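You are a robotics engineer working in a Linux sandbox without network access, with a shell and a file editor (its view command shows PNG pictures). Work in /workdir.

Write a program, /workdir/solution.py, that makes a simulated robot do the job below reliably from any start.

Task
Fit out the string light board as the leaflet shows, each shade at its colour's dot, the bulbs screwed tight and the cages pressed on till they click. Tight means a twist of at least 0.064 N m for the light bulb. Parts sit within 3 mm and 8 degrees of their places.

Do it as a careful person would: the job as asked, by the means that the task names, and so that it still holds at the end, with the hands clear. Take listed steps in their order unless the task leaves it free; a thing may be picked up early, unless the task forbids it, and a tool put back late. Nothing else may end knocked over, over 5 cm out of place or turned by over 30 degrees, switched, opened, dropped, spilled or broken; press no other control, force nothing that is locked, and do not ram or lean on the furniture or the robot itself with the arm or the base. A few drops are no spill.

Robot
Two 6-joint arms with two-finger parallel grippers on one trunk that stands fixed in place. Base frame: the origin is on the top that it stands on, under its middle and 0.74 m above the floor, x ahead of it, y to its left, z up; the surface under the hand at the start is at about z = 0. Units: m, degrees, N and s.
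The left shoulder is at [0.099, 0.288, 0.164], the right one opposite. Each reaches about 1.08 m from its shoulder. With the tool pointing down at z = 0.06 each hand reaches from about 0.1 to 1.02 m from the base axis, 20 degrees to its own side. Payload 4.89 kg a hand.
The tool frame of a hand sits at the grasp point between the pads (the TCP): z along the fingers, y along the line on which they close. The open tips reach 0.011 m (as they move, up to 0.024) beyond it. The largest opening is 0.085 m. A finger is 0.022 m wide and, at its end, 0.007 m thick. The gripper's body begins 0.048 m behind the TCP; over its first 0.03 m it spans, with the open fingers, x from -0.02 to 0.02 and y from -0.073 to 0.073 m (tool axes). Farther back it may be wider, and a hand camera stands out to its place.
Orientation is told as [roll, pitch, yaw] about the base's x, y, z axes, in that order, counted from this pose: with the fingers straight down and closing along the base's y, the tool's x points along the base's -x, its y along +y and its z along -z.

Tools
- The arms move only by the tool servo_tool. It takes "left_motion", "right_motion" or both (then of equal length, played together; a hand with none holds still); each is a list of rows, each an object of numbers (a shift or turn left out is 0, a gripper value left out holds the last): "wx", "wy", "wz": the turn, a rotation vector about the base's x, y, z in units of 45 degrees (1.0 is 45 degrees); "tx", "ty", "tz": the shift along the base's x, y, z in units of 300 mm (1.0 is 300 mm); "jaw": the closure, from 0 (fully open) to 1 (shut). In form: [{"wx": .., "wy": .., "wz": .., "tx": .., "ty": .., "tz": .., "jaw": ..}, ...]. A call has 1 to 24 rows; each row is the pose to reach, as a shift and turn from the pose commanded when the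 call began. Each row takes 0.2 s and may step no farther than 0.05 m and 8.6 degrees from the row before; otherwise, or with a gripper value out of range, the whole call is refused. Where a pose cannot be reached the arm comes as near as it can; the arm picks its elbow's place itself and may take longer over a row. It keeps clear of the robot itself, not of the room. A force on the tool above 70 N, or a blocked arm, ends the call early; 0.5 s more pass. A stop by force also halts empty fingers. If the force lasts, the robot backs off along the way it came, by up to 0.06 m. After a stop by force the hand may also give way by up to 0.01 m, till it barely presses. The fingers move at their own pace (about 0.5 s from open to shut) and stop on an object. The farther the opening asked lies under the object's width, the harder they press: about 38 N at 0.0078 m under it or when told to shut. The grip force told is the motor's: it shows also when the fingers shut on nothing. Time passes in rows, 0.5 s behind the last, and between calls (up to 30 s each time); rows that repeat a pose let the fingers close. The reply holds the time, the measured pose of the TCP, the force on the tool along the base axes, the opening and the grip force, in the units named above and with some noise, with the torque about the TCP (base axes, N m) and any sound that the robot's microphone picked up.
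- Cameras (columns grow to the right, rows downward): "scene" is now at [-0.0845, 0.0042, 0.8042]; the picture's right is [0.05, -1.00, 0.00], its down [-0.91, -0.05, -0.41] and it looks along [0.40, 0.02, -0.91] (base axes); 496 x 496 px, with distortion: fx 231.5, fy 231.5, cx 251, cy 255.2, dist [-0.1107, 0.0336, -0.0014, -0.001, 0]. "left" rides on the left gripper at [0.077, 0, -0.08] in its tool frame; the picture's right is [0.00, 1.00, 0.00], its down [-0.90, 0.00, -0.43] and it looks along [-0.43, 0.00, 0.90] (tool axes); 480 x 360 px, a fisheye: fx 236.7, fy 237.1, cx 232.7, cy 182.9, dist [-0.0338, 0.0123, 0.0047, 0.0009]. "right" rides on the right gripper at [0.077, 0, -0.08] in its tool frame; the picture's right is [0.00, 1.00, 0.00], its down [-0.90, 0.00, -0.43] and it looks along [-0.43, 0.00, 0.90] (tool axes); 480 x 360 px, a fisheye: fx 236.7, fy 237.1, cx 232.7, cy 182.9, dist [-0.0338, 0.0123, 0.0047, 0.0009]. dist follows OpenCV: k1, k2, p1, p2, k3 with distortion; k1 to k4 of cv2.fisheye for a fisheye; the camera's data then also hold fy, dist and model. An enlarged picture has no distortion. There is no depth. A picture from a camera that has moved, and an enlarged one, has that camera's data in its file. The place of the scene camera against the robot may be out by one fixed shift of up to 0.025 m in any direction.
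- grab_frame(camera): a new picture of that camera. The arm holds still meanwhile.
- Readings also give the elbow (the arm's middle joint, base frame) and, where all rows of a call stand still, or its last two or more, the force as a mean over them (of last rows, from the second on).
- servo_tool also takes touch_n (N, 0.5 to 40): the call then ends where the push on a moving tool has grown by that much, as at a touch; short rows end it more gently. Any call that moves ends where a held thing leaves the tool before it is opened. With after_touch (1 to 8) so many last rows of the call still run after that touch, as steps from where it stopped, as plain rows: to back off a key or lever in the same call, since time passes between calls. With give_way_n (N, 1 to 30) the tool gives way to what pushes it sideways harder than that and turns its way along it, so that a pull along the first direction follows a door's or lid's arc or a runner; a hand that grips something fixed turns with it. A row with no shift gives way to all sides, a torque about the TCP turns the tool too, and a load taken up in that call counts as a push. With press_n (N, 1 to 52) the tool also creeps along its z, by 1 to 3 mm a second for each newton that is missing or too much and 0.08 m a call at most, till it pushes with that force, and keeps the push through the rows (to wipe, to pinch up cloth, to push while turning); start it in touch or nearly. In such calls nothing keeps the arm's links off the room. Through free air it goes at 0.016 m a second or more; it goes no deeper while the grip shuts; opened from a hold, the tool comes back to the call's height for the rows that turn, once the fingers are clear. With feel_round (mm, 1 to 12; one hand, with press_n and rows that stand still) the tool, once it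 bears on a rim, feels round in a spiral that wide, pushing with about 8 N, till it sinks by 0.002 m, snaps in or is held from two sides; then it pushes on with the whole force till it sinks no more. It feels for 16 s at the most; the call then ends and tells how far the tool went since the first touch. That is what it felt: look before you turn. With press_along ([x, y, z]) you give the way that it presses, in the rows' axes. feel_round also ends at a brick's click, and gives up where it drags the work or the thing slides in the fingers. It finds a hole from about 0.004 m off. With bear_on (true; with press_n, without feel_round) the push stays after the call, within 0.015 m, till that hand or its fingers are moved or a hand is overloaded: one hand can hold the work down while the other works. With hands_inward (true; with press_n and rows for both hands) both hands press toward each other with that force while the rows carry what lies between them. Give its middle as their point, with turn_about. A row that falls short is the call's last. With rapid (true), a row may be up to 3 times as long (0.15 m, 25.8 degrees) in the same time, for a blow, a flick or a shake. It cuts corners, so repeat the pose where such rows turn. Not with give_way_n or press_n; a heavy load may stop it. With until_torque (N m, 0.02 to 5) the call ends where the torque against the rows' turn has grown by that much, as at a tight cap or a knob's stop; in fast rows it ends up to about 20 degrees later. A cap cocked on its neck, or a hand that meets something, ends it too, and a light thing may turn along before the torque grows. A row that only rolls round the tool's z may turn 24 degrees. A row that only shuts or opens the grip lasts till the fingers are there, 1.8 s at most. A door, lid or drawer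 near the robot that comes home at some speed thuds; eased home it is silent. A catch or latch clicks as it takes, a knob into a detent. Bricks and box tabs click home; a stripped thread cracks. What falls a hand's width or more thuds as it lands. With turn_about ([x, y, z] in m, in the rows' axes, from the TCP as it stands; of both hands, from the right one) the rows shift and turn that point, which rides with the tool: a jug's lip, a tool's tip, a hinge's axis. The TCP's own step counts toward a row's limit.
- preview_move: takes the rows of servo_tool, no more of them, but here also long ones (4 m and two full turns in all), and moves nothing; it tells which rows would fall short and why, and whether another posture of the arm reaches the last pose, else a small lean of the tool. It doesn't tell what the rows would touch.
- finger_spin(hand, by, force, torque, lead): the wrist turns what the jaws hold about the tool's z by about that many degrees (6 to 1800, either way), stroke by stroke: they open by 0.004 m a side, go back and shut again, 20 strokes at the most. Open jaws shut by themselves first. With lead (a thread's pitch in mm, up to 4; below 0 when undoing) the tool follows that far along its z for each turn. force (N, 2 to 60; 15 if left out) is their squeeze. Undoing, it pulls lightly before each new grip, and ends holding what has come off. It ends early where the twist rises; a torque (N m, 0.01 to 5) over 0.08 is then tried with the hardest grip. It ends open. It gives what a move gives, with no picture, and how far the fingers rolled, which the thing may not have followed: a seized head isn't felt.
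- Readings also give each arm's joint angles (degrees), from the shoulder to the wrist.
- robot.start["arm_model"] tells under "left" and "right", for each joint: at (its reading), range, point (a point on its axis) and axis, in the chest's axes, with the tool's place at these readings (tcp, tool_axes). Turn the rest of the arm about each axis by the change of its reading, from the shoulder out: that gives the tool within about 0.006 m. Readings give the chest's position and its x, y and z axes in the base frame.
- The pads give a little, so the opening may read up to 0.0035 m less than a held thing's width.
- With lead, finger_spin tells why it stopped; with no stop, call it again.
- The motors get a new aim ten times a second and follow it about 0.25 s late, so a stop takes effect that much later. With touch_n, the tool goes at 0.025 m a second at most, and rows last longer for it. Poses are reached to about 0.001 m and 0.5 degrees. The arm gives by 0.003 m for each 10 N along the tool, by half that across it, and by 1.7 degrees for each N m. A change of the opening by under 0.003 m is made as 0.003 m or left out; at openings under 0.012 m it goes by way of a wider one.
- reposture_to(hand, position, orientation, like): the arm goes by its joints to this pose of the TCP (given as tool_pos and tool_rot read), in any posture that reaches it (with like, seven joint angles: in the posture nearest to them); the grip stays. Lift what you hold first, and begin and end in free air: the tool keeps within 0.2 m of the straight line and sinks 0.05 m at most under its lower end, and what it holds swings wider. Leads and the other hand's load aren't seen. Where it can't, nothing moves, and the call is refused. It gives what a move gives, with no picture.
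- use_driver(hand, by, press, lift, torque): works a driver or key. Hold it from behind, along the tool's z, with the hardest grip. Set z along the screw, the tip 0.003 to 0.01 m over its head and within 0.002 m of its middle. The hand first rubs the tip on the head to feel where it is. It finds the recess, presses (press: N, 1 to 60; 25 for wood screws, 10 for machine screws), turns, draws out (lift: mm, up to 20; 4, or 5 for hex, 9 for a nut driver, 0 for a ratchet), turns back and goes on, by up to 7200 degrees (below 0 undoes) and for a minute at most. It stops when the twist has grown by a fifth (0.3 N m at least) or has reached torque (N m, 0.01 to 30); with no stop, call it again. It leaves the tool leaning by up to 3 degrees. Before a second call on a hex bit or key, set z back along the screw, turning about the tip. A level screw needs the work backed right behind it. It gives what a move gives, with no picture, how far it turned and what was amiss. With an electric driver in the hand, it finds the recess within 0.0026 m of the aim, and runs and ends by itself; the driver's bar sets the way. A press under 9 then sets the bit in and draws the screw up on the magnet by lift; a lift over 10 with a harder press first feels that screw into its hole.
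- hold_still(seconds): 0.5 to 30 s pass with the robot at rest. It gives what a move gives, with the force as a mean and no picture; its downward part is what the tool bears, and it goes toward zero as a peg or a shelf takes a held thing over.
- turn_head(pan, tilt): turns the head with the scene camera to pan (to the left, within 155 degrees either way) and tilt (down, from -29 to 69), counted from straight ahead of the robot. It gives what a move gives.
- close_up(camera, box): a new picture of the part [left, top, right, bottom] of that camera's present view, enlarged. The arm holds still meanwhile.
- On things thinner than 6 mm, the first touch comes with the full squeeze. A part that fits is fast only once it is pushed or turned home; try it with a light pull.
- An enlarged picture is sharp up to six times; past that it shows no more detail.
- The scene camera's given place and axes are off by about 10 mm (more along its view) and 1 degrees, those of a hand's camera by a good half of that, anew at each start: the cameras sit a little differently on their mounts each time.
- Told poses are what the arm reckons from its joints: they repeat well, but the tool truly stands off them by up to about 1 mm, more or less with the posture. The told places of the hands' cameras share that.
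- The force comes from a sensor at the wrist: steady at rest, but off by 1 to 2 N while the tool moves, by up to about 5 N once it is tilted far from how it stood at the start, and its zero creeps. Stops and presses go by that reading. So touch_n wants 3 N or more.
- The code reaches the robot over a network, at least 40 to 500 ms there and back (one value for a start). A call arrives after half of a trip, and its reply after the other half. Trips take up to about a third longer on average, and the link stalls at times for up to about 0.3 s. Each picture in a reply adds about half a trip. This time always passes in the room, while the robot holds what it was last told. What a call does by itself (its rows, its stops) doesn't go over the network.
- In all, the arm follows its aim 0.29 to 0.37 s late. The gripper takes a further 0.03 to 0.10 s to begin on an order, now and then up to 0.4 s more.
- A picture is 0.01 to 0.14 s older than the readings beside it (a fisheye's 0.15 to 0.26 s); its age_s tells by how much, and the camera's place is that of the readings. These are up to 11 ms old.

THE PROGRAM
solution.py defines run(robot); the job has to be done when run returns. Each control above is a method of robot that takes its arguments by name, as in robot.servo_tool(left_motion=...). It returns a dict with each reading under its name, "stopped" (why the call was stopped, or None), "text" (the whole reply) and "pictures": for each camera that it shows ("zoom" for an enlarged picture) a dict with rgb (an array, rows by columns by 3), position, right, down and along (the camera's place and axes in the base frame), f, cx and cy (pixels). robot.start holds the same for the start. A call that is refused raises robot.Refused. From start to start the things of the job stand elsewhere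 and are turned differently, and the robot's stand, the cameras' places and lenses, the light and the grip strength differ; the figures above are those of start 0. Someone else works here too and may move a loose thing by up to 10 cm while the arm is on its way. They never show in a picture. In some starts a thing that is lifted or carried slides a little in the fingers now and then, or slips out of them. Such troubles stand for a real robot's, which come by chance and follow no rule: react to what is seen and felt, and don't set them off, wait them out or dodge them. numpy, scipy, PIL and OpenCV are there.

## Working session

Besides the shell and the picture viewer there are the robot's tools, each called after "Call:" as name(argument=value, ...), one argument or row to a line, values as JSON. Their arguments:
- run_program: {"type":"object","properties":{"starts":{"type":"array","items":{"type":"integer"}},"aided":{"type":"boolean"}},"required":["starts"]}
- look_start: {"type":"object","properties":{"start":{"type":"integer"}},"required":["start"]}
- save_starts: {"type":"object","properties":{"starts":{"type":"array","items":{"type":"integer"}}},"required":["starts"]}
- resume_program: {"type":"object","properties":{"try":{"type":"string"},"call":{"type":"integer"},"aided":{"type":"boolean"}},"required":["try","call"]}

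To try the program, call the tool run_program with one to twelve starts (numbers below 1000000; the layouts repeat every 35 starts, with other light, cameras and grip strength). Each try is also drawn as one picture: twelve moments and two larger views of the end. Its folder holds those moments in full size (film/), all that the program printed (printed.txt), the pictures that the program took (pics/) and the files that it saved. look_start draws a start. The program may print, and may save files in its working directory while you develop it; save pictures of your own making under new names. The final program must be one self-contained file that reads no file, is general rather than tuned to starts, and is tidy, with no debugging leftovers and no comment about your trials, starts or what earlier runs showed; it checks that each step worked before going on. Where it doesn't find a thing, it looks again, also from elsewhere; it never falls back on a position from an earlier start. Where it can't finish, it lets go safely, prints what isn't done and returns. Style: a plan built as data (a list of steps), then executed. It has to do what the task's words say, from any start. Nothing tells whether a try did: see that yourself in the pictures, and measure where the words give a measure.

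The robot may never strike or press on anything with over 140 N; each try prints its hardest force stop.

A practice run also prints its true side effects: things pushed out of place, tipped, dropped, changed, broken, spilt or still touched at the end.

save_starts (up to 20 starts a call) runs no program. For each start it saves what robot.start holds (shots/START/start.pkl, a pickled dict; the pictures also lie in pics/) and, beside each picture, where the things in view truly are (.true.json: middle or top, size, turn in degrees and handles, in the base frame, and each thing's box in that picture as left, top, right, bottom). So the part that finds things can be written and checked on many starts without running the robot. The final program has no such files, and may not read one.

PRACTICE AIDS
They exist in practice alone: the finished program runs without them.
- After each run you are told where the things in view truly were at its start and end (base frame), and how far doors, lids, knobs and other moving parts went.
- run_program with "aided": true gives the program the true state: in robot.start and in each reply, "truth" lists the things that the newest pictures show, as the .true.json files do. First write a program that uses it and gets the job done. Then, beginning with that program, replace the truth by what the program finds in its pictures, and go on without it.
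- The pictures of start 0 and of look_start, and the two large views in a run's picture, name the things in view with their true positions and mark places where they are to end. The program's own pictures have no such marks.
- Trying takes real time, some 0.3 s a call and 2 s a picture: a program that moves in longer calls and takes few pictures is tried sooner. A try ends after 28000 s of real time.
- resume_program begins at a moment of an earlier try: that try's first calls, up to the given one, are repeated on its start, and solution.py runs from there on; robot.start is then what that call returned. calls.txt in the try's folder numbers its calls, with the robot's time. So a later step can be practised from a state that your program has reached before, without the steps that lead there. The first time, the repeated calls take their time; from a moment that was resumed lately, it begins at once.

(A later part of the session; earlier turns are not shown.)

View /tmp/ends.png

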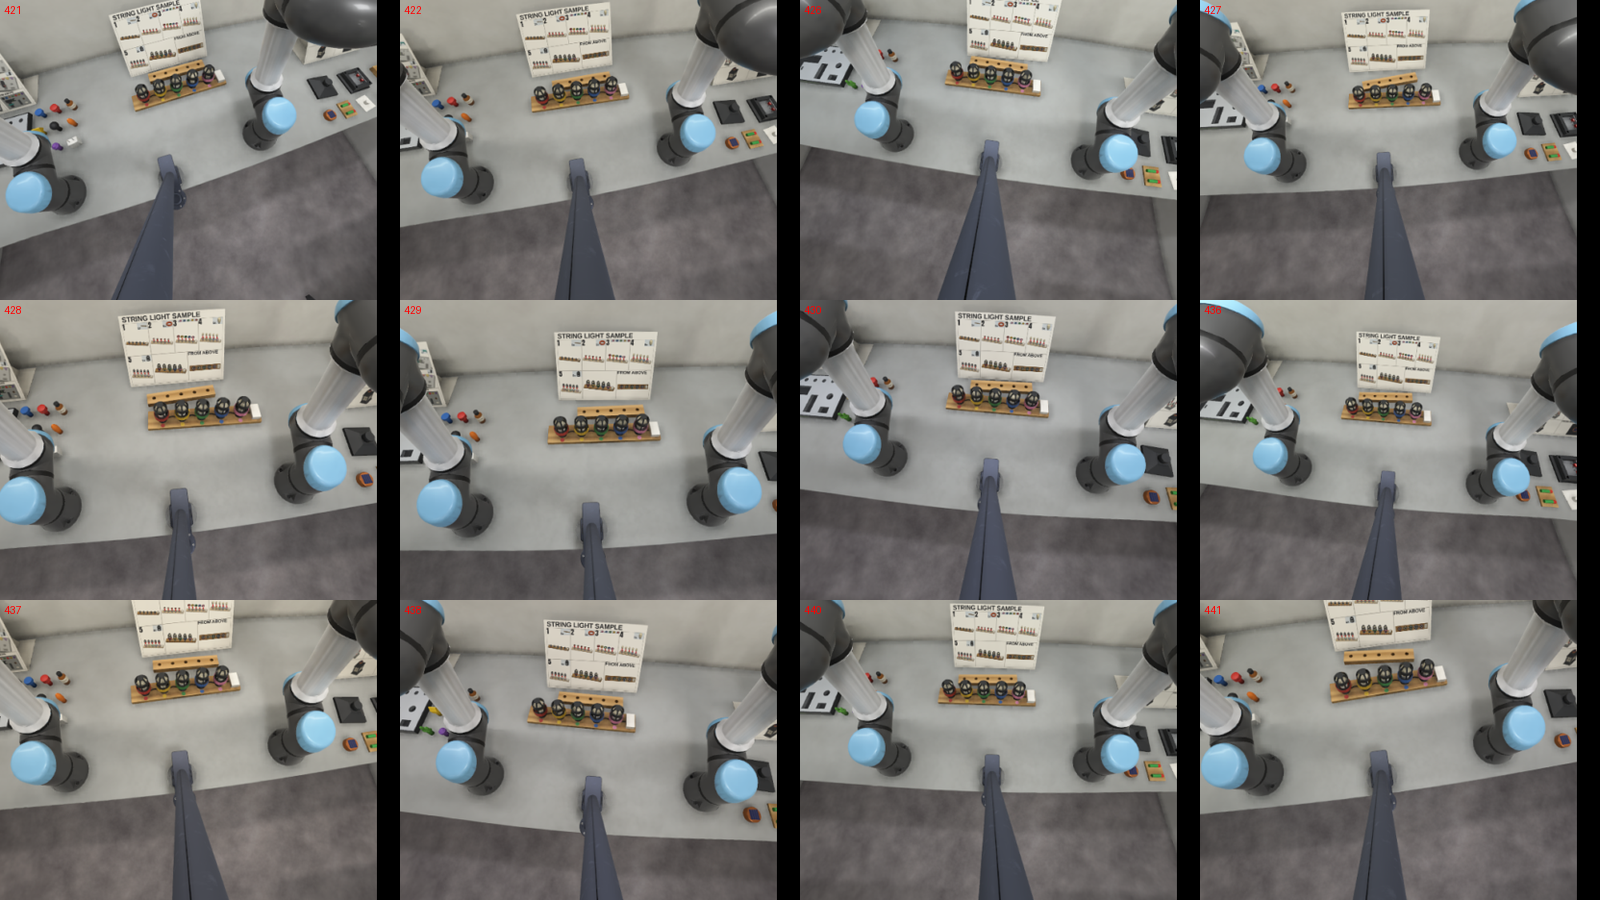

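View /tmp/ends2.png

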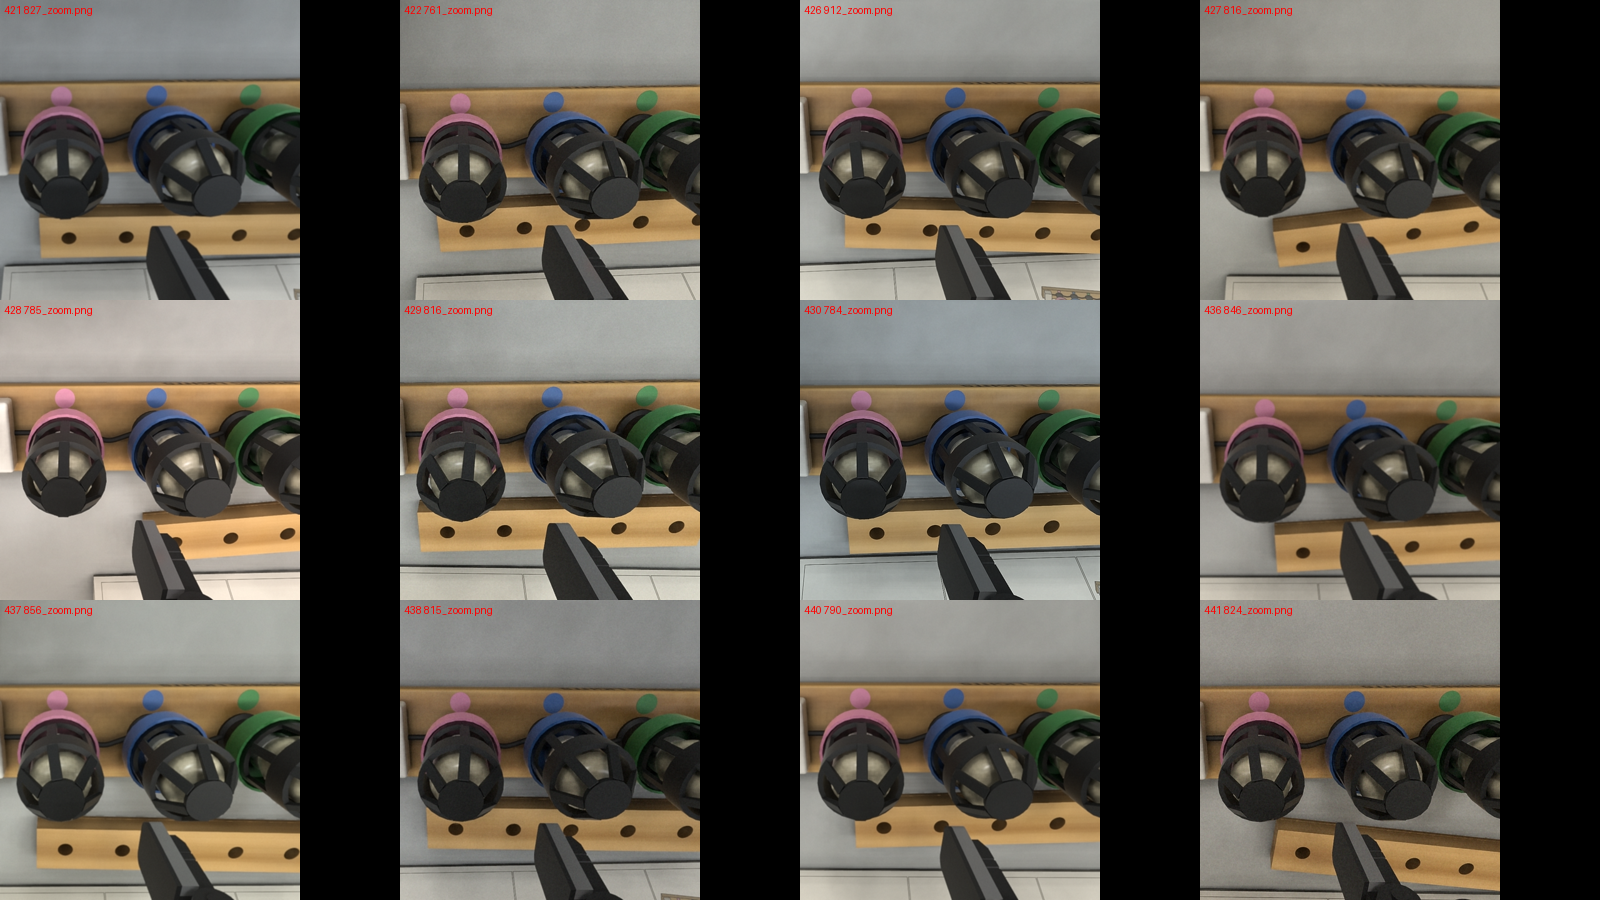

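```bash
cd /workdir; cat src/a_base.py src/b_arm.py
```

```text
"""Fits out the string light board: rings, shades, bulbs and cages, in the leaflet's order.

Everything is found with the two hand cameras, which are first calibrated on the board's dots.
Each part is looked at before it is taken, once more in the fingers over its socket, and again
when it has been let go. A part that lies on its side is passed to the other hand, which takes it
from its top. Poses are 4 x 4 matrices in the base frame; lengths are in metres.
"""
import re
from collections import namedtuple
from contextlib import suppress
from dataclasses import dataclass
from itertools import product

import cv2
import numpy as np
from scipy.optimize import least_squares
from scipy.spatial.transform import Rotation

COLOURS = ("red", "yellow", "green", "blue", "pink")
UP = np.array([0.0, 0.0, 1.0])


class Setback(Exception):
    """A move or a step did not work out; the step may be tried again."""


# ---------------------------------------------------------------- poses

def unit(v):
    v = np.asarray(v, float)
    return v / np.maximum(np.linalg.norm(v, axis=-1, keepdims=True), 1e-12)


def dot(a, b):
    return np.sum(a * b, axis=-1)


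def heading(degrees):
    return np.array([np.cos(np.radians(degrees)), np.sin(np.radians(degrees)), 0.0])


def angle_between(a, b):
    return np.degrees(np.arccos(np.clip(dot(unit(a), unit(b)), -1, 1)))


def shift(x=0.0, y=0.0, z=0.0):
    pose = np.eye(4)
    pose[:3, 3] = x, y, z
    return pose


def turn(x=0.0, y=0.0, z=0.0):
    """The rotation whose rotation vector is given in degrees."""
    pose = np.eye(4)
    pose[:3, :3] = cv2.Rodrigues(np.radians([x, y, z]))[0]
    return pose


def frame(origin, z, x=None):
    """The pose with this origin and z axis whose x axis is nearest to x."""
    z = unit(z)
    if x is None:
        x = np.eye(3)[0 if abs(z[0]) < 0.9 else 1]
    x = unit(x - dot(x, z) * z)
    pose = np.eye(4)
    pose[:3] = np.column_stack([x, np.cross(z, x), z, origin])
    return pose


def inverse(pose):
    back = np.eye(4)
    back[:3, :3] = pose[:3, :3].T
    back[:3, 3] = -pose[:3, 3] @ pose[:3, :3]
    return back


def carry(pose, points):
    """Points of a pose's own frame in the frame around it; pose may be a stack of poses."""
    return points @ np.swapaxes(pose[..., :3, :3], -1, -2) + (pose[:3, 3] if pose.ndim == 2 else pose[:, None, :3, 3])


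def turn_between(a, b):
    """The rotation vector, in degrees and base axes, that leads from pose a to pose b."""
    return np.degrees(Rotation.from_matrix(b[..., :3, :3] @ np.swapaxes(a[..., :3, :3], -1, -2)).as_rotvec())


def blend(a, b, share):
    pose = turn(*turn_between(a, b) * share) @ a
    pose[:3, 3] = a[:3, 3] + share * (b[:3, 3] - a[:3, 3])
    return pose


def near(a, b, metres, degrees):
    return np.linalg.norm(a[:3, 3] - b[:3, 3]) < metres and np.linalg.norm(turn_between(a, b)) < degrees


def raised(pose, height):
    return shift(z=max(0.0, height - pose[2, 3])) @ pose


def hand_pose(position, yaw=0.0, tilt=0.0):
    """Fingers down; at yaw 0 the camera is on the robot's side, and a tilt lifts it over the fingers."""
    return shift(*position) @ turn(z=yaw) @ turn(y=180 + tilt)


# ---------------------------------------------------------------- the robot's body and its surroundings

Solid = namedtuple("Solid", "pose half radius")    # a box of half sizes, grown sideways by a radius

JOINT_LOW = np.array([-160, -88, 8, -58, 25, -168])
JOINT_HIGH = np.array([160, 105, 163, 265, 155, 168])
TIGHTEST_ELBOW = 156
ARM_FEET = [Solid(shift(0.06, y, 0.1), (0, 0, 0.1), 0.085) for y in (0.42, -0.42)]
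HEAD_POST = [
    Solid(shift(0, 0, 0.04), (0, 0, 0.04), 0.046),
    Solid(shift(0.01, 0, 0.09), (0.064, 0.028, 0.012), 0),
    Solid(frame((-0.06, 0, 0.45), (-0.19, 0, 1)), (0, 0, 0.36), 0.022),
]


def distances(points, solids):
    """How far each point is from the nearest of the solids; below zero inside one."""
    nearest = np.full(points.shape[:-1], 1.0)
    for pose, half, radius in solids:
        over = np.abs((points - pose[:3, 3]) @ pose[:3, :3]) - half
        x, y, z = over[..., 0], over[..., 1], over[..., 2]
        side = np.hypot(np.maximum(x, 0), np.maximum(y, 0)) + np.minimum(np.maximum(x, y), 0) - radius
        gap = np.hypot(np.maximum(side, 0), np.maximum(z, 0)) + np.minimum(np.maximum(side, z), 0)
        nearest = np.minimum(nearest, gap)
    return nearest


def gap_to(balls, solids):
    """For each set of balls (rows of x, y, z, radius), the smallest gap to any of the solids."""
    return (distances(balls[..., :3], solids) - balls[..., 3]).min(axis=-1)


def gap_between(balls, others):
    """For each set of balls, the smallest gap to any of the other balls."""
    a, b = balls[..., :3], others[..., :3]
    apart = np.sqrt(np.abs(dot(a, a)[..., :, None] + dot(b, b)[..., None, :] - 2 * a @ np.swapaxes(b, -1, -2)))
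    return (apart - balls[..., :, None, 3] - others[..., None, :, 3]).min(axis=(-1, -2))


def moved_balls(poses, balls):
    centres = carry(poses, balls[:, :3])
    return np.concatenate([centres, np.broadcast_to(balls[:, 3:], centres.shape[:-1] + (1,))], axis=-1)


def tip_reach(opening):
    """How far the finger tips stand beyond the TCP at an opening."""
    return float(np.interp(opening, (0, 0.017, 0.033, 0.043, 0.051, 0.058, 0.068, 0.085),
                           (0.024, 0.0241, 0.0232, 0.0221, 0.0208, 0.0193, 0.0166, 0.011)))


def finger_balls(opening):
    tip, inner = tip_reach(opening), opening / 2
    one = [(x, inner + 0.0038, tip - back, 0.0038) for x in (-0.0075, 0, 0.0075) for back in (0.0038, 0.012)]
    one += [(x, inner + 0.006, tip - back, 0.006) for x in (-0.0055, 0.0055) for back in (0.022, 0.033)]
    one += [(x, inner + out, tip - back, 0.010)
            for x in (-0.009, 0.009) for out, back in ((0.01, 0.047), (0.022, 0.052))]
    one += [(0, (inner + 0.076) / 2, (tip - 0.137) / 2, 0.017), (0, 0.054, -0.085, 0.019)]
    return np.array([(x, side * y, z, r) for side in (-1, 1) for x, y, z, r in one])


PALM_BALLS = np.array(
    [(0, y, -0.069, 0.021) for y in (-0.022, 0, 0.022)]
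    + [(0, 0, z, 0.041) for z in (-0.115, -0.145, -0.175, -0.205)]
    + [(-0.04, y, -0.097, 0.019) for y in (-0.008, 0.008)]    # the box opposite the camera
    + [(0.079, 0, -0.095, 0.026), (0.05, 0, -0.11, 0.022)])


def gripper_balls(opening):
    return np.concatenate([finger_balls(opening), PALM_BALLS])


class Arm:
    """One arm's kinematics, worked out as for the left one and mirrored for the right."""

    LINKS = ((0, 1, 3, 0.075), (1, 2, 3, 0.06), (2, 3, 10, 0.052), (3, 4, 3, 0.058),
             (4, 5, 10, 0.041), (5, 6, 3, 0.043), (6, 7, 3, 0.043))
    NEAR_BASE = 16    # so many of the balls make up the foot, the shoulder and the upper arm

    def __init__(self, side):
        self.side = side
        self.mirror = np.array([1.0, side, 1.0])
        self.base = np.array([0.06, 0.42, 0.164])

    def wrist(self, position, z):
        """The wrist's centre, the arm plane's axes and the fifth joint's axis, all mirrored to the left."""
        centre = position - 0.242 * z
        out = centre - self.base
        span = np.maximum(np.hypot(out[..., 0], out[..., 1]), 1e-6)
        bearing = np.arctan2(out[..., 1], out[..., 0]) + np.arcsin(np.minimum(0.134 / span, 1))
        ahead = np.stack([np.cos(bearing), np.sin(bearing), 0 * bearing], axis=-1)
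        across = np.cross(UP, ahead)
        return centre, span, bearing, ahead, across, unit(np.cross(z, across))

    def posture(self, poses):
        """For tool poses: the six joint angles, whether the arm can take them, and the arm's balls."""
        x, z, position = (poses[:, :3, k] * self.mirror for k in (0, 2, 3))
        centre, span, bearing, ahead, across, axis = self.wrist(position, z)
        crook = centre - 0.1 * axis
        reach, rise = dot(crook - self.base, ahead), crook[:, 2] - self.base[2]
        bend = np.arccos(np.clip((reach ** 2 + rise ** 2 - 0.425 ** 2 - 0.392 ** 2) / (2 * 0.425 * 0.392), -1, 1))
        lean = np.arctan2(reach, rise) - np.arctan2(0.392 * np.sin(bend), 0.425 + 0.392 * np.cos(bend))
        pitch = np.arctan2(-axis[:, 2], dot(axis, ahead))
        joints = np.degrees(np.column_stack([
            -bearing, lean, bend, lean + bend - pitch, np.arccos(np.clip(-dot(z, across), -1, 1)),
            np.arctan2(dot(x, np.cross(z, axis)), -dot(x, axis))]))
        able = ((joints > JOINT_LOW) & (joints < JOINT_HIGH)).all(axis=1) & (span > 0.16) & (reach > 0.03)
        shoulder = self.base - 0.138 * across
        elbow = shoulder + 0.425 * (np.sin(lean)[:, None] * ahead + np.cos(lean)[:, None] * UP)
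        ends = [self.base * (1, 1, 0) + 0 * ahead, self.base + 0 * ahead, shoulder, elbow, elbow + 0.131 * across,
                crook + 0.127 * across, crook, centre]
        ends = np.array(ends) * self.mirror
        balls = [np.column_stack([ends[a] + (ends[b] - ends[a]) * k / count, np.full(len(poses), radius)])
                 for a, b, count, radius in self.LINKS for k in range(1, count + 1)]
        return joints, able, np.stack(balls, axis=1)

    def roll(self, pose):
        return self.posture(pose[None])[0][0, 5]

    def clockwise_room(self, pose):
        """How many degrees the wrist can still turn a screw in."""
        return JOINT_HIGH[5] - 4 + self.side * self.roll(pose)

    def sided(self, pose):
        """A pose given for the left hand, as it is for this one."""
        flip = np.diag([*self.mirror, 1])
        return flip @ pose @ flip

    def leg(self, start, goal, swing=False):
        """Close-set poses from start to goal, straight or swinging round the arm's base."""
        rolls = np.radians([self.roll(start), self.roll(goal)])
        a, b = start[:3, 3] * self.mirror, goal[:3, 3] * self.mirror
        count = 2 + int(max(np.linalg.norm(b - a) / 0.006, angle_between(start[:3, 2], goal[:3, 2]) / 2,
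                            np.degrees(abs(rolls[1] - rolls[0])) / 3))
        share = np.linspace(0, 1, count)[:, None]
        position = a + share * (b - a)
        if swing:
            first, last = (complex(*(p - self.base)[:2]) for p in (a, b))
            around = (abs(first) + share * (abs(last) - abs(first))) * np.exp(
                1j * (np.angle(first) + share * (np.angle(last) - np.angle(first))))
            position[:, :2] = self.base[:2] + np.column_stack([around.real, around.imag])
        z = unit(start[:3, 2] + share * (goal[:3, 2] - start[:3, 2])) * self.mirror
        axis = self.wrist(position, z)[-1]
        roll = rolls[0] + share * (rolls[1] - rolls[0])
        x = -np.cos(roll) * axis + np.sin(roll) * np.cross(z, axis)
        x, z, position = x * self.mirror, z * self.mirror, position * self.mirror
        poses = np.tile(np.eye(4), (count, 1, 1))
        poses[:, :3] = np.stack([x, np.cross(z, x), z, position], axis=-1)
        return poses
```

```bash
cd /workdir; cat src/e_rig.py
```

```text
# ---------------------------------------------------------------- moving the hands

ROOM_MARGIN = 0.014    # kept from things on the way
LOAD_MARGIN = 0.03     # the same with a part, which may swing in the fingers
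BODY_MARGIN = 0.012    # kept from the robot itself
FULL_OPENING = 0.085
# Beside the work there may be other people's things as tall as the leaflet; the grippers pass above them.
SIDELINES = [Solid(shift(0, y), (2, 0.5, 0.29), 0) for y in (1, -1)]


class Hand:
    """A hand's readings, what it was last told, and what it holds."""

    def __init__(self, name, side, start):
        self.name, self.arm = name, Arm(side)
        self.read(start)
        self.aim = self.pose
        self.opening = min(self.width, FULL_OPENING)
        self.camera = Camera(start["pictures"][name], self.pose)
        self.load = None     # the shape of the part in the fingers
        self.grasp = None    # that part's pose in the tool frame

    def read(self, reply):
        self.pose = shift(*reply[self.name + "_tool_pos"])
        self.pose[:3, :3] = Rotation.from_euler("xyz", reply[self.name + "_tool_rot"], degrees=True).as_matrix()
        self.pose = self.pose @ turn(y=180)
        self.width = reply[self.name + "_grip_width"]
        self.squeeze = reply[self.name + "_gripper_force"]
        self.twist = reply[self.name + "_wrist_torque"][2]

    def holds(self):
        return self.squeeze > 0.8 and self.width > 0.007

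    def balls(self):
        """The gripper and its load as balls in the tool frame."""
        load = [] if self.load is None else [moved_balls(self.grasp, self.load.balls)]
        return np.concatenate([gripper_balls(self.opening)] + load)

    def body(self, pose=None):
        """The arm and the gripper as two sets of balls in the base frame."""
        pose = self.aim if pose is None else pose
        return self.arm.posture(pose[None])[2][0], moved_balls(pose, gripper_balls(self.opening))


def servo_row(start, pose):
    values = np.r_[turn_between(start, pose) / 45, (pose[:3, 3] - start[:3, 3]) / 0.3]
    return dict(zip(("wx", "wy", "wz", "tx", "ty", "tz"), map(float, values)))


def thin_out(poses, step, degrees=8.0):
    """As few of the poses as keep each row's shift and turn within the limits."""
    kept, last = [], poses[0]
    for before, pose in zip(poses, poses[1:]):
        if not near(last, pose, step, degrees):
            kept.append(before)
            last = before
    return kept + [poses[-1]]


def ways_between(arm, start, goal):
    """Ways to try, the lowest first; each leg comes with how fast the room must widen from the way's ends."""
    yield [(arm.leg(start, goal), 0.3)]
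    for height in (0.10, 0.125, 0.15, 0.18, 0.22, 0.27, 0.33, 0.40):
        a, b = raised(start, height), raised(goal, height)
        rise, sink = (arm.leg(start, a), 0), (arm.leg(b, goal), 0)
        for swing in (False, True):
            yield [rise, (arm.leg(a, b, swing), 0.3), sink]
        midway = (a[:3, 3] + b[:3, 3]) / 2
        for x, y, swing in ((0.34, midway[1], False), (0.24, midway[1], False), (0.44, 0.3 * arm.side, True)):
            via = hand_pose((x, y, midway[2]))
            yield [rise, (arm.leg(a, via, swing), 0.3), (arm.leg(via, b, swing), 0.3), sink]
    for height in (0.125, 0.18, 0.27):    # at the end of its reach, an arm can rise only on a slant
        a, b = raised(start, height), raised(goal, height)
        yield [(arm.leg(start, b), 0.3), (arm.leg(b, goal), 0)]
        yield [(arm.leg(start, a), 0), (arm.leg(a, goal), 0.3)]


class Rig:
    """The robot: plans clear ways for the hands and sends the rows."""

    def __init__(self, robot):
        self.robot = robot
        self.hands = (Hand("left", 1, robot.start), Hand("right", -1, robot.start))
        self.sidelines = SIDELINES
        self.heard = ""

    def other(self, hand):
        return self.hands[hand is self.hands[0]]

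    def call(self, tool, **arguments):
        try:
            reply = getattr(self.robot, tool)(**arguments)
        except self.robot.Refused as refusal:
            raise Setback(f"{tool} was refused: {refusal}") from refusal
        if "left_tool_pos" in reply:
            for hand in self.hands:
                hand.read(reply)
        self.heard += " " + str(reply.get("heard") or "")
        return reply

    def clearance(self, hand, poses, solids, balls=None, other_pose=None):
        """For each pose the gaps to the solids and to the robot itself; the latter is -1 where it is out of reach.

        The robot shuns its own arms from some way off, and the gaps are lessened by that much.
        """
        joints, able, arm = hand.arm.posture(poses)
        tool = moved_balls(poses, hand.balls() if balls is None else balls)
        moving = np.concatenate([arm[:, 6:], tool], axis=1)
        other_arm, other_tool = self.other(hand).body(other_pose)
        body = np.minimum.reduce([
            0.002 * (TIGHTEST_ELBOW - joints[:, 2]),
            gap_to(moving, HEAD_POST),
            gap_between(np.concatenate([arm[:, 3:], tool], axis=1), other_arm) - 0.03,
            gap_between(arm[:, 3:], other_tool) - 0.03,
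            gap_between(tool, other_tool) + 0.006,
            gap_between(np.concatenate([arm[:, -4:], tool], axis=1), arm[:, :Arm.NEAR_BASE]) - 0.022,
            gap_between(moved_balls(poses, PALM_BALLS[-2:]), arm[:, Arm.NEAR_BASE:-6])])
        return gap_to(moving, solids), np.where(able, body, -1.0)

    def route(self, hand, goal, solids, balls=None, other_pose=None):
        """The legs of the lowest clear way from the hand's aim to the goal, or None."""
        def gaps(poses):
            aside = gap_to(moved_balls(poses, hand.balls()), self.sidelines)
            return np.array([*self.clearance(hand, poses, solids, balls, other_pose), aside])

        def clear(poses, margins, ramp):
            """Close to its ends, a way need have no more room than they have."""
            for some in (poses[k::3] for k in range(min(3, len(poses)))):
                least = [ends[:, k:k + 1] + ramp * np.linalg.norm(some[:, :3, 3] - end[:3, 3], axis=1)
                         for k, end in enumerate((start, goal))]
                if (gaps(some) < np.minimum(np.minimum(*least), margins)).any():
                    return False
            return True

        start = hand.aim
        ends = gaps(np.stack([start, goal])) - 0.001
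        if ends[0, 1] < -0.004 or ends[1, 1] < -0.016:
            return None
        ample = [] if hand.load is None else [(LOAD_MARGIN, BODY_MARGIN, 0)]
        for margins in np.array([*ample, (ROOM_MARGIN, BODY_MARGIN, 0), (0.005, 0, 0)])[..., None]:
            for legs in ways_between(hand.arm, start, goal):
                if all(clear(poses, margins, ramp) for poses, ramp in legs):
                    return [poses for poses, _ in legs if not np.allclose(poses[0], poses[-1], atol=1e-4)]
        return None

    def follow(self, hand, poses, opening=None, **options):
        """Takes the hand through the poses, one row each; tells whether a touch or a twist ended the move."""
        poses = list(poses)
        jaw = {} if opening is None else {"jaw": float(np.clip(1 - opening / FULL_OPENING, 0, 1))}
        hand.opening = hand.opening if opening is None else float(opening)
        while poses:
            count = next((k + 1 for k, pose in enumerate(poses[:23]) if not near(hand.aim, pose, np.inf, 150)), 24)
            rows = [{**servo_row(hand.aim, pose), **jaw} for pose in poses[:count]]
            stopped = self.call("servo_tool", **{hand.name + "_motion": rows}, **options)["stopped"] or ""
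            if not stopped and near(hand.pose, poses[len(rows) - 1], 0.012, 6):
                hand.aim, poses = poses[len(rows) - 1], poses[count:]
                continue
            hand.aim = hand.pose
            if "asked" in stopped:
                return True
            if "left the tool" not in stopped or (hand.load is not None and not hand.holds()):
                raise Setback(stopped or f"the {hand.name} arm fell short")
            poses = poses[int(re.search(r"row (\d+)", stopped)[1]) - 1:]    # the squeeze only eased; nothing was lost
        return False

    def feel_round(self, hand):
        """Presses lightly downward and feels round for a way in."""
        self.call("servo_tool", **{hand.name + "_motion": [{}] * 3}, press_n=6, press_along=[0, 0, -1], feel_round=4)
        hand.aim = hand.pose

    def slide(self, hand, goal, step=0.015, degrees=8, rest=0, **options):
        """A straight move, with so many rows of rest at its end."""
        count = int(max(np.linalg.norm(goal[:3, 3] - hand.aim[:3, 3]) / step,
                        np.linalg.norm(turn_between(hand.aim, goal)) / degrees)) + 1
        poses = [blend(hand.aim, goal, (k + 1) / count) for k in range(count)]
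        touched = self.follow(hand, poses + [goal] * rest, **options)
        if rest:
            hand.aim = hand.pose
        return touched

    def home_in(self, hand, goal):
        """Works off the play of the joints, till the hand's readings are at the goal."""
        for _ in range(3):
            self.slide(hand, goal, rest=1)
            if near(hand.pose, goal, 0.0006, 1):
                return

    def travel(self, hand, goal, solids, opening=None):
        """Brings the hand to the goal by a clear way and lets it come to rest."""
        if near(hand.aim, goal, 0.002, 1) and opening in (None, hand.opening):
            return
        balls = None if opening is None else gripper_balls(max(opening, hand.opening))
        legs = self.route(hand, goal, solids, balls)
        if legs is None:
            raise Setback(f"no clear way for the {hand.name} hand")
        step = 0.048 if hand.load is None else 0.035
        self.follow(hand, [pose for leg in legs for pose in thin_out(leg, step) + [leg[-1]]] + [goal], opening)
        hand.aim = hand.pose

    def roll(self, hand, degrees, pace=23, lead=0.0, **options):
        """Turns the hand clockwise about its own axis, going ahead by the lead with each full turn."""
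        angles = np.linspace(0, degrees, int(abs(degrees) / pace) + 2)[1:]
        return self.follow(hand, [hand.aim @ turn(z=a) @ shift(z=lead * a / 360) for a in angles], **options)

    def grip(self, hand, opening):
        self.follow(hand, [hand.aim] * 3, opening)

    def mean_twist(self, hand):
        """The torque about the upright at the wrist, as the mean of a few readings."""
        readings = [hand.twist]
        for _ in range(3):
            self.call("hold_still", seconds=0.5)
            readings.append(hand.twist)
        return np.mean(readings)

    def blockers(self, hand):
        """The robot's own parts that may stand in the way of this hand's camera."""
        fingers = np.concatenate([finger_balls(hand.width), PALM_BALLS[:3]])
        return np.concatenate([hand.body(hand.pose)[0][:-6], moved_balls(hand.pose, fingers), *self.other(hand).body()])

    def picture(self, hand, points=None):
        """The hand camera's whole view, or a close-up of the part of it that shows the points."""
        if points is None:
            picture = self.call("grab_frame", camera=hand.name)["pictures"][hand.name]
        else:
            box = hand.camera.box_around(hand.pose, points)
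            picture = self.call("close_up", camera=hand.name, box=box)["pictures"]["zoom"]
        return View(picture, hand.camera, hand.pose, self.blockers(hand))
```

```bash
cd /workdir; cat src/f_bench.py; grep -n -i -E "trial|debug|start [0-9]|run [0-9]|open\(|pickle|truth|TODO|earlier" solution.py
```

```text
# ---------------------------------------------------------------- what is where

# The height of a part's middle when it has been put on its socket, and of the top that it is lowered over.
SEAT_HEIGHT = {"ring": 0.049, "shade": 0.0617, "bulb": 0.088, "cage": 0.096}
ENTRY_HEIGHT = {"ring": 0.061, "shade": 0.061, "bulb": 0.0705, "cage": 0.117}
# The height at which a part counts as put on, and the leeway; a bulb may be anywhere in its thread.
SEATED = {"ring": (0.049, 0.002), "shade": (0.0617, 0.002), "bulb": (0.085, 0.007), "cage": (0.0955, 0.003)}
TIGHT_HEIGHT = 0.080     # of a bulb that is screwed home
COCKED_HEIGHT = 0.058    # of a ring that hangs cocked on the neck
STOCK = {RING: 5, BULB: 5, CAGE: 5, **dict.fromkeys(SHADES.values(), 1)}


@dataclass(eq=False)
class Part:
    shape: Shape
    pose: np.ndarray


class Bench:
    """The things on the table, as they were last seen."""

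    def __init__(self):
        self.centre = (AREA_X, 0.0)    # of the area to search
        self.board = self.tray = self.leaflet = None
        self.loose, self.clutter = [], []
        self.fitted = {}       # (shape, socket): the height of that part's middle
        self.not_there = []    # parts that a close look didn't bear out
        self.mishaps = []      # poses of a hand taking a part that were followed by a setback
        self.stale = True

    def seat(self, socket, height):
        return self.board @ shift(0, SOCKET_Y[socket], height)

    def fitted_parts(self):
        return [Part(shape, self.seat(socket, height)) for (shape, socket), height in self.fitted.items()]

    def loose_parts(self, shape):
        return [part for part in self.loose if part.shape is shape]

    def socket_under(self, part):
        """The socket that a loose part lies on, or None."""
        x, y, z = carry(inverse(self.board), part.pose[:3, 3])
        return next((k for k in range(5) if np.hypot(x, y - SOCKET_Y[k]) < 0.015 and z > 0.045), None)

    def missing(self, shape):
        return STOCK[shape] - sum(part.shape is shape for part in self.loose + self.fitted_parts())

    def bounds(self):
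        return [TABLE, wall_at(NEAREST_WALL if self.leaflet is None else self.leaflet[0, 3] + LEAFLET_TO_WALL)]

    def things(self, but=None):
        """Everything on the table as solids."""
        if self.leaflet is None:
            return []
        parts = [part.shape.solid(part.pose) for part in self.loose + self.fitted_parts() if part is not but]
        return (placed(self.board, [PLANK, SWITCH_BOX] + SOCKETS) + placed(self.tray, [TRAY])
                + placed(self.leaflet, LEAFLET) + parts + self.clutter)

    def solids(self):
        return self.things() + self.bounds()

    def cover(self):
        """Balls that enclose the sockets and what is fitted on them."""
        return np.concatenate([moved_balls(self.board, SOCKET_COVER)]
                              + [moved_balls(part.pose, part.shape.cover) for part in self.fitted_parts()])

    def find_board(self, views):
        views = best_views(views, np.array([*self.centre, 0]), 6) or views
        score, board = find_flat(views, BOARD_BLOTS, (0.16, 0.27), self.centre, (0.3, 0.45)) if views else (0, None)
        if score < 0.12:
            raise Setback("the board is not to be seen")
        self.board = board

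    def find_fixtures(self, views):
        """Finds the board, then the tray and the leaflet behind it."""
        self.find_board(views)
        behind = best_views(views, self.board[:3, 3] + (0.1, 0, 0), 4) or views
        self.tray = find_flat(behind, TRAY_BLOTS, (0.11, 0.17), self.board[:2, 3] + (0.13, 0), (0.07, 0.2))[1]
        self.leaflet = find_flat(behind, LEAFLET_BLOTS, (0.08, 0.26), self.board[:2, 3] + (0.22, 0), (0.12, 0.22))[1]

    def find_loose(self, views, anyhow):
        """Finds all parts that are still to be fitted, and whatever else is about."""
        for view in views:
            view.blockers = np.concatenate([view.blockers, self.cover()])
        self.tray = fit_tray(best_views(views, self.tray[:3, 3], 4), self.tray, 0.012)
        ignore = ARM_FEET + HEAD_POST[:1] + placed(self.leaflet, [Solid(shift(0.2), (0.2, 0.212, 0.3), 0)])
        self.loose = [part for part in self.loose if self.socket_under(part) is not None and part not in self.not_there]
        for shape in STOCK:
            if self.missing(shape):
                found = [(score + self.likelihood(shape, pose), pose)
                         for score, pose in find_parts(views, self.centre, shape, ignore, anyhow)]
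                for score, pose in sorted(found, key=lambda item: -item[0]):
                    others = [part.shape.solid(part.pose) for part in self.loose_parts(shape)]
                    apart = (gap_to(moved_balls(pose, shape.balls), others) > -0.008
                             and distances(pose[:3, 3], others) > 0.009)
                    if score > 0.25 and self.missing(shape) and apart:
                        self.loose.append(Part(shape, pose))
        parts = [part.shape.solid(part.pose) for part in self.loose]
        hidden = [box for box in self.clutter if 0.006 < distances(box.pose[:3, 3] * (1, 1, 0.3), parts) < 0.04]
        self.clutter = []    # what stands close by a part can't be told from it, so that is kept as it was seen before
        self.clutter = hidden + find_clutter(views, self.centre, self.things() + self.bounds()[1:] + ignore + HEAD_POST)
        self.stale = False

    def likelihood(self, shape, pose):
        """What speaks for or against a part being at a pose, apart from its looks."""
        tray = placed(self.tray, [TRAY])
        doubt = 0.15 * sum(part.shape is shape and near(part.pose, pose, 0.025, np.inf) for part in self.not_there)
        if shape is BULB and pose[2, 2] > 0.95:
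            return (0.15 if distances(pose[:3, 3] * (1, 1, 0) + 0.013 * UP, tray) < -0.008 else -0.3) - doubt
        sunk = gap_to(moved_balls(pose, shape.balls), tray + placed(self.board, [PLANK])) < -0.007
        return -0.3 * sunk - 0.08 * (abs(pose[2, 2]) > 0.1 and pose[2, 2] < 0.95) - doubt


# ---------------------------------------------------------------- ways to take a part

HOVER = 0.065    # how far from a grasp or a free spot the hand stops before it goes on by touch
PARKS = [hand_pose((0.12, 0.85, 0.38), 60), hand_pose((0.46, 0.62, 0.38)), hand_pose((-0.16, 0.84, 0.38), 100)]
RESTING_LEANS = {"ring": (0, 180), "shade": (0,), "bulb": (90,), "cage": (0, 90)}
OFFER_SPOTS = [(0.20, 0, 0.11), (0.23, 0, 0.14), (0.27, 0, 0.17), (0.30, 0, 0.22)]

# grasp: the part's pose in the tool frame; width: the part's there; closed: the opening to ask for.
# A hold that costs MAKESHIFT or more serves only to move the part to where it can be taken better.
MAKESHIFT = 0.9
Hold = namedtuple("Hold", "grasp width closed cost")
Pick = namedtuple("Pick", "merit gap hand part hold tool opening park")


def holds(width, closed, at, depth, tilts, cost=0.0, corner=0.0, signs=(1, -1)):
    """Holds that put the point so far along the part's axis at this depth between the pads.

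    A tilt of 0 is from the part's top, one of 90 from its side; with a plus sign, the top points to the camera's
    side. With a corner, tilted fingers take the part that far off their middle, where their tips reach lowest.
    """
    return [Hold(shift(-corner * np.sign(np.tan(np.radians(tilt))), 0, depth) @ turn(y=180 - tilt) @ shift(z=-at),
                 width, closed, cost) for tilt in {sign * tilt for tilt in tilts for sign in signs}]


def end_to_end(length, depth):
    """Makeshift holds with a finger on each end of a part, for when there is no room beside it."""
    return [Hold(shift(z=depth) @ turn(x=end), length, length - 0.004, MAKESHIFT + 0.2) for end in (90, -90)]


HOLDS = {
    "ring": [*holds(0.036, 0.022, -0.0027, 0.0239, [0]),
             *holds(0.036, 0.022, -0.0027, 0.0239, [15, 30], 0.3, 0.008),
             *holds(0.036, 0.022, -0.002, 0.0239, [40, 50], MAKESHIFT, 0.009),
             *holds(0.036, 0.022, 0, 0.012, [70, 90], MAKESHIFT)],
    "shade": [*holds(0.058, 0.0527, -0.0052, 0.0197, [0]),
              *holds(0.058, 0.0527, -0.0065, 0.0197, [15, 30], 0.2, 0.008),
              *holds(0.058, 0.0527, -0.004, 0.0197, [40, 50], MAKESHIFT, 0.008),
              *holds(0.058, 0.0527, 0, 0.008, [70, 90, 110], MAKESHIFT),
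              *holds(0.058, 0.0527, 0.004, 0.0197, [138], MAKESHIFT, 0.008, signs=[1])],
    "bulb": [*holds(0.037, 0.033, 0, 0.024, [0]),
             *holds(0.029, 0.023, -0.019, 0.0075, [75, 90, 105], 0.3),
             *holds(0.029, 0.023, -0.019, 0.017, [90], 0.5),
             *holds(0.013, 0.007, -0.033, 0.012, [90], 0.45, signs=[1]),
             *holds(0.013, 0.007, -0.033, 0.012, [90], MAKESHIFT, signs=[-1]),
             *holds(0.037, 0.032, 0.012, 0.014, range(30, 181, 15), MAKESHIFT),
             *holds(0.037, 0.032, 0.022, 0.014, [90], MAKESHIFT),
             *end_to_end(0.074, 0.003)],
    "cage": [*holds(0.051, 0.045, 0, 0.022, [0]),
             *holds(0.051, 0.045, -0.028, 0.004, [75, 90, 105], 0.3),
             *holds(0.051, 0.045, -0.019, 0.004, [90], 0.5),
             *holds(0.051, 0.045, -0.028, 0.008, [120], 0.6),
             *holds(0.051, 0.045, -0.028, 0.008, range(135, 181, 15), MAKESHIFT),
             *holds(0.051, 0.045, 0.010, 0.008, range(30, 136, 15), MAKESHIFT),
             *end_to_end(0.076, 0.001)],
}


def centred(grasp):
    """A grasp as the closed fingers leave it: midway between them, its axis along their line or square to it."""
    middle, axis = grasp[:3, 3] * (1, 0, 1), grasp[:3, 2]
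    if abs(axis[1]) > 0.7:
        return frame(middle, axis * (0, 1, 0))
    return frame(middle, axis * (1, 0, 1), np.cross((0, 1, 0), axis))


def fit_to_place(holder):
    """Whether a hand or a hold has the part enough from its top to put it on a socket."""
    return angle_between(holder.grasp[:3, 2], -UP) < 36


def approach(tool, length=HOVER):
    return np.array([tool @ shift(z=-back) for back in np.linspace(0, length, 4)])


def pick_options(rig, bench, hand, part, placers):
    """The ways in which this hand can reach the part, rated by the room that they leave round the gripper.

    A hold is only a makeshift if it would leave the part with a hand that is not one of the placers.
    """
    centre = part.pose[:3, 3]
    solids = [solid for solid in bench.things(part) + HEAD_POST + ARM_FEET if distances(centre, [solid]) < 0.2]
    own = frame(centre, part.pose[:3, 2], UP if abs(part.pose[2, 2]) < 0.9 else hand.aim[:3, 0])
    spins = np.array([own @ turn(z=spin) for spin in range(0, 360, 10)])
    urgent = distances(centre * (1, 1, 0), placed(bench.board, [PLANK])) < 0.035    # it gets harder as the board fills
    for hold in HOLDS[part.shape.kind]:
        if hold.cost < MAKESHIFT and (hand if fit_to_place(hold) else rig.other(hand)) not in placers:
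            hold = hold._replace(cost=hold.cost + MAKESHIFT)
        tools = spins @ inverse(hold.grasp)
        tools = tools[tools[:, 2, 2] < -0.62]
        if not len(tools):
            continue
        tips = box_corners((-0.011, 0.011), np.array([-1, 1]) * (hold.width / 2 + 0.012), (tip_reach(hold.closed),))
        too_low = np.maximum(0.0013 - carry(tools, tips)[..., 2].min(axis=1), 0) / -tools[:, 2, 2]
        tools[:, :3, 3] -= too_low[:, None] * tools[:, :3, 2]
        merit = (2 * urgent - hold.cost - 60 * too_low - 0.006 * angle_between(tools[:, :3, 2], -UP)
                 - 0.0015 * np.linalg.norm(turn_between(hand.aim, tools), axis=1)
                 - 0.4 * max(0, -hand.arm.side * centre[1]) - 0.15 * np.linalg.norm(hand.aim[:3, 3] - centre))
        for failed in bench.mishaps:
            apart = np.linalg.norm(tools[:, :3, 3] - failed[:3, 3], axis=1)
            similar = (np.abs(tools[:, :3, 1] @ failed[:3, 1]) > 0.8) & (apart < 0.045)
            same = (tools[:, :3, 2] @ failed[:3, 2] > 0.98) & (apart < 0.008)
            merit -= similar * (0.2 + 0.2 * same)
        able = hand.arm.posture(tools)[1] & (too_low < 0.5 * min(part.shape.half_length, part.shape.radius))
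        ways = np.array([approach(tool) for tool in tools]).reshape(-1, 4, 4)
        for play, cost in ((0.018, 0), (0.011, 0.15), (0.006, 0.4)):
            opening = min(hold.width + play, FULL_OPENING)
            gaps = gap_to(moved_balls(ways, gripper_balls(opening)), solids).reshape(-1, 4)
            gap = gaps.min(axis=1)
            rated = merit - cost + 180 * np.minimum(gap, 0.005) + 20 * np.minimum(gap, 0.02)
            for k in np.flatnonzero(able & (gaps[:, -1] > 0.003)):
                yield Pick(rated[k], gap[k], hand, part, hold, tools[k], opening, None)


def choose_pick(rig, bench, parts, hands, placers):
    """The best way to take one of the parts, with a place for the other hand meanwhile."""
    options = [pick for part in parts for hand in hands for pick in pick_options(rig, bench, hand, part, placers)]
    best = None
    for pick in sorted(options, key=lambda pick: -pick.merit):
        if best and best.merit >= pick.merit - 0.02:
            break
        hand, other, balls = pick.hand, rig.other(pick.hand), gripper_balls(pick.opening)
        for park in map(other.arm.sided, PARKS):
            room, body = rig.clearance(hand, approach(pick.tool), bench.bounds(), balls, park)
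            merit = pick.merit - 30 * max(BODY_MARGIN - body.min(), 0) - 0.02 * (not near(park, other.aim, 0.01, 5))
            if (room.min() > 0 and body.min() > 0.002 and (best is None or merit > best.merit)
                    and rig.route(hand, pick.tool @ shift(z=-HOVER), bench.solids(), balls, park) is not None):
                best = pick._replace(merit=merit, park=park)
    if best is None:
        bench.stale = True
        raise Setback(f"no way to take a {parts[0].shape.kind}")
    return best


def offer_options(giver):
    """Turns of the giving hand that point its part's top at the other hand, both leaning alike; best first."""
    side, options = giver.arm.side, []
    for lean in (30, 45, 60, 75, 90):
        for swing in (0, -25, 25):
            wanted = (turn(z=swing) @ turn(x=side * lean))[:3, 2]
            for roll in range(0, 360, 15):
                tool = turn(z=swing) @ turn(x=-side * lean) @ hand_pose((0, 0, 0), roll)
                options.append((angle_between((tool @ giver.grasp)[:3, 2], wanted) + 0.3 * abs(swing), tool))
    return [tool for cost, tool in sorted(options, key=lambda item: item[0]) if cost < 40]


def choose_offer(rig, bench, giver, opening):
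    """Where the giver is to hold its part, and where the other hand then takes it from the top."""
    taker, solids, options = rig.other(giver), bench.solids(), offer_options(giver)
    top = inverse(HOLDS[giver.load.kind][0].grasp)
    for spot in OFFER_SPOTS:
        for tool in options:
            offer = shift(*(spot - (tool @ giver.grasp)[:3, 3])) @ tool
            room, body = rig.clearance(giver, approach(offer), solids)
            if room.min() < ROOM_MARGIN or body.min() < BODY_MARGIN:
                continue
            takes = [offer @ giver.grasp @ turn(z=spin) @ top for spin in range(0, 360, 30)]
            ways = np.concatenate([approach(take) for take in takes])
            room, body = rig.clearance(taker, ways, solids, gripper_balls(opening), offer)
            gaps = np.minimum(room - 0.003, body).reshape(-1, 4).min(axis=1)
            if gaps.max() > 0.011 and rig.route(giver, offer, solids) is not None:
                return offer, takes[gaps.argmax()]
    raise Setback("no way to pass the part to the other hand")


def choose_spot(rig, bench, hand):
    """The pose of the hand that sets its part on a free spot before the board, as nearly at rest as may be."""
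    solids, rests = bench.solids(), RESTING_LEANS[hand.load.kind]
    spots = grid((0.21, 0), (0.06, 0.21), 0.03, 0.02).reshape(-1, 3)
    room = np.minimum(distances(spots, bench.things() + HEAD_POST + ARM_FEET), 0.08)
    appeal = 300 * room - 20 * np.linalg.norm(spots - hand.aim[:3, 3], axis=1)
    options = []
    for tilt in range(-75, 76, 15):
        for yaw in range(0, 360, 45):
            tool = hand_pose((0, 0, 0), yaw, tilt)
            part, balls = tool @ hand.grasp, moved_balls(tool, hand.balls())
            lows = balls[:, 2] - balls[:, 3]
            drop = lows[-len(hand.load.balls):].min() - lows.min()
            cost = min(abs(angle_between(part[:3, 2], UP) - lean) for lean in rests) + 0.2 * abs(tilt) + 1500 * drop
            for k in np.argsort(-appeal)[:12]:
                there = shift(*(spots[k, :2] - part[:2, 3]), 0.001 - lows.min()) @ tool
                options.append((cost - appeal[k] + 0.05 * abs(hand.arm.roll(there) - hand.arm.roll(hand.aim)), there))
    for _, tool in sorted(options, key=lambda item: item[0]):
        above = shift(z=HOVER) @ tool
        ways = np.concatenate([[above], approach(tool, 0.03)])
        if (min(map(np.min, rig.clearance(hand, ways, bench.things() + bench.bounds()[1:]))) > 0.008
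                and rig.clearance(hand, ways, [TABLE])[0].min() > 0 and rig.route(hand, above, solids) is not None):
            return tool
    raise Setback("no free spot to put the part down")

1908:        if not ready or any(step.socket == earlier.socket for earlier in undone):
```

```bash
cd /workdir; cmp solution.py runs/052_start421/solution.py && echo same
```

```text
same
```

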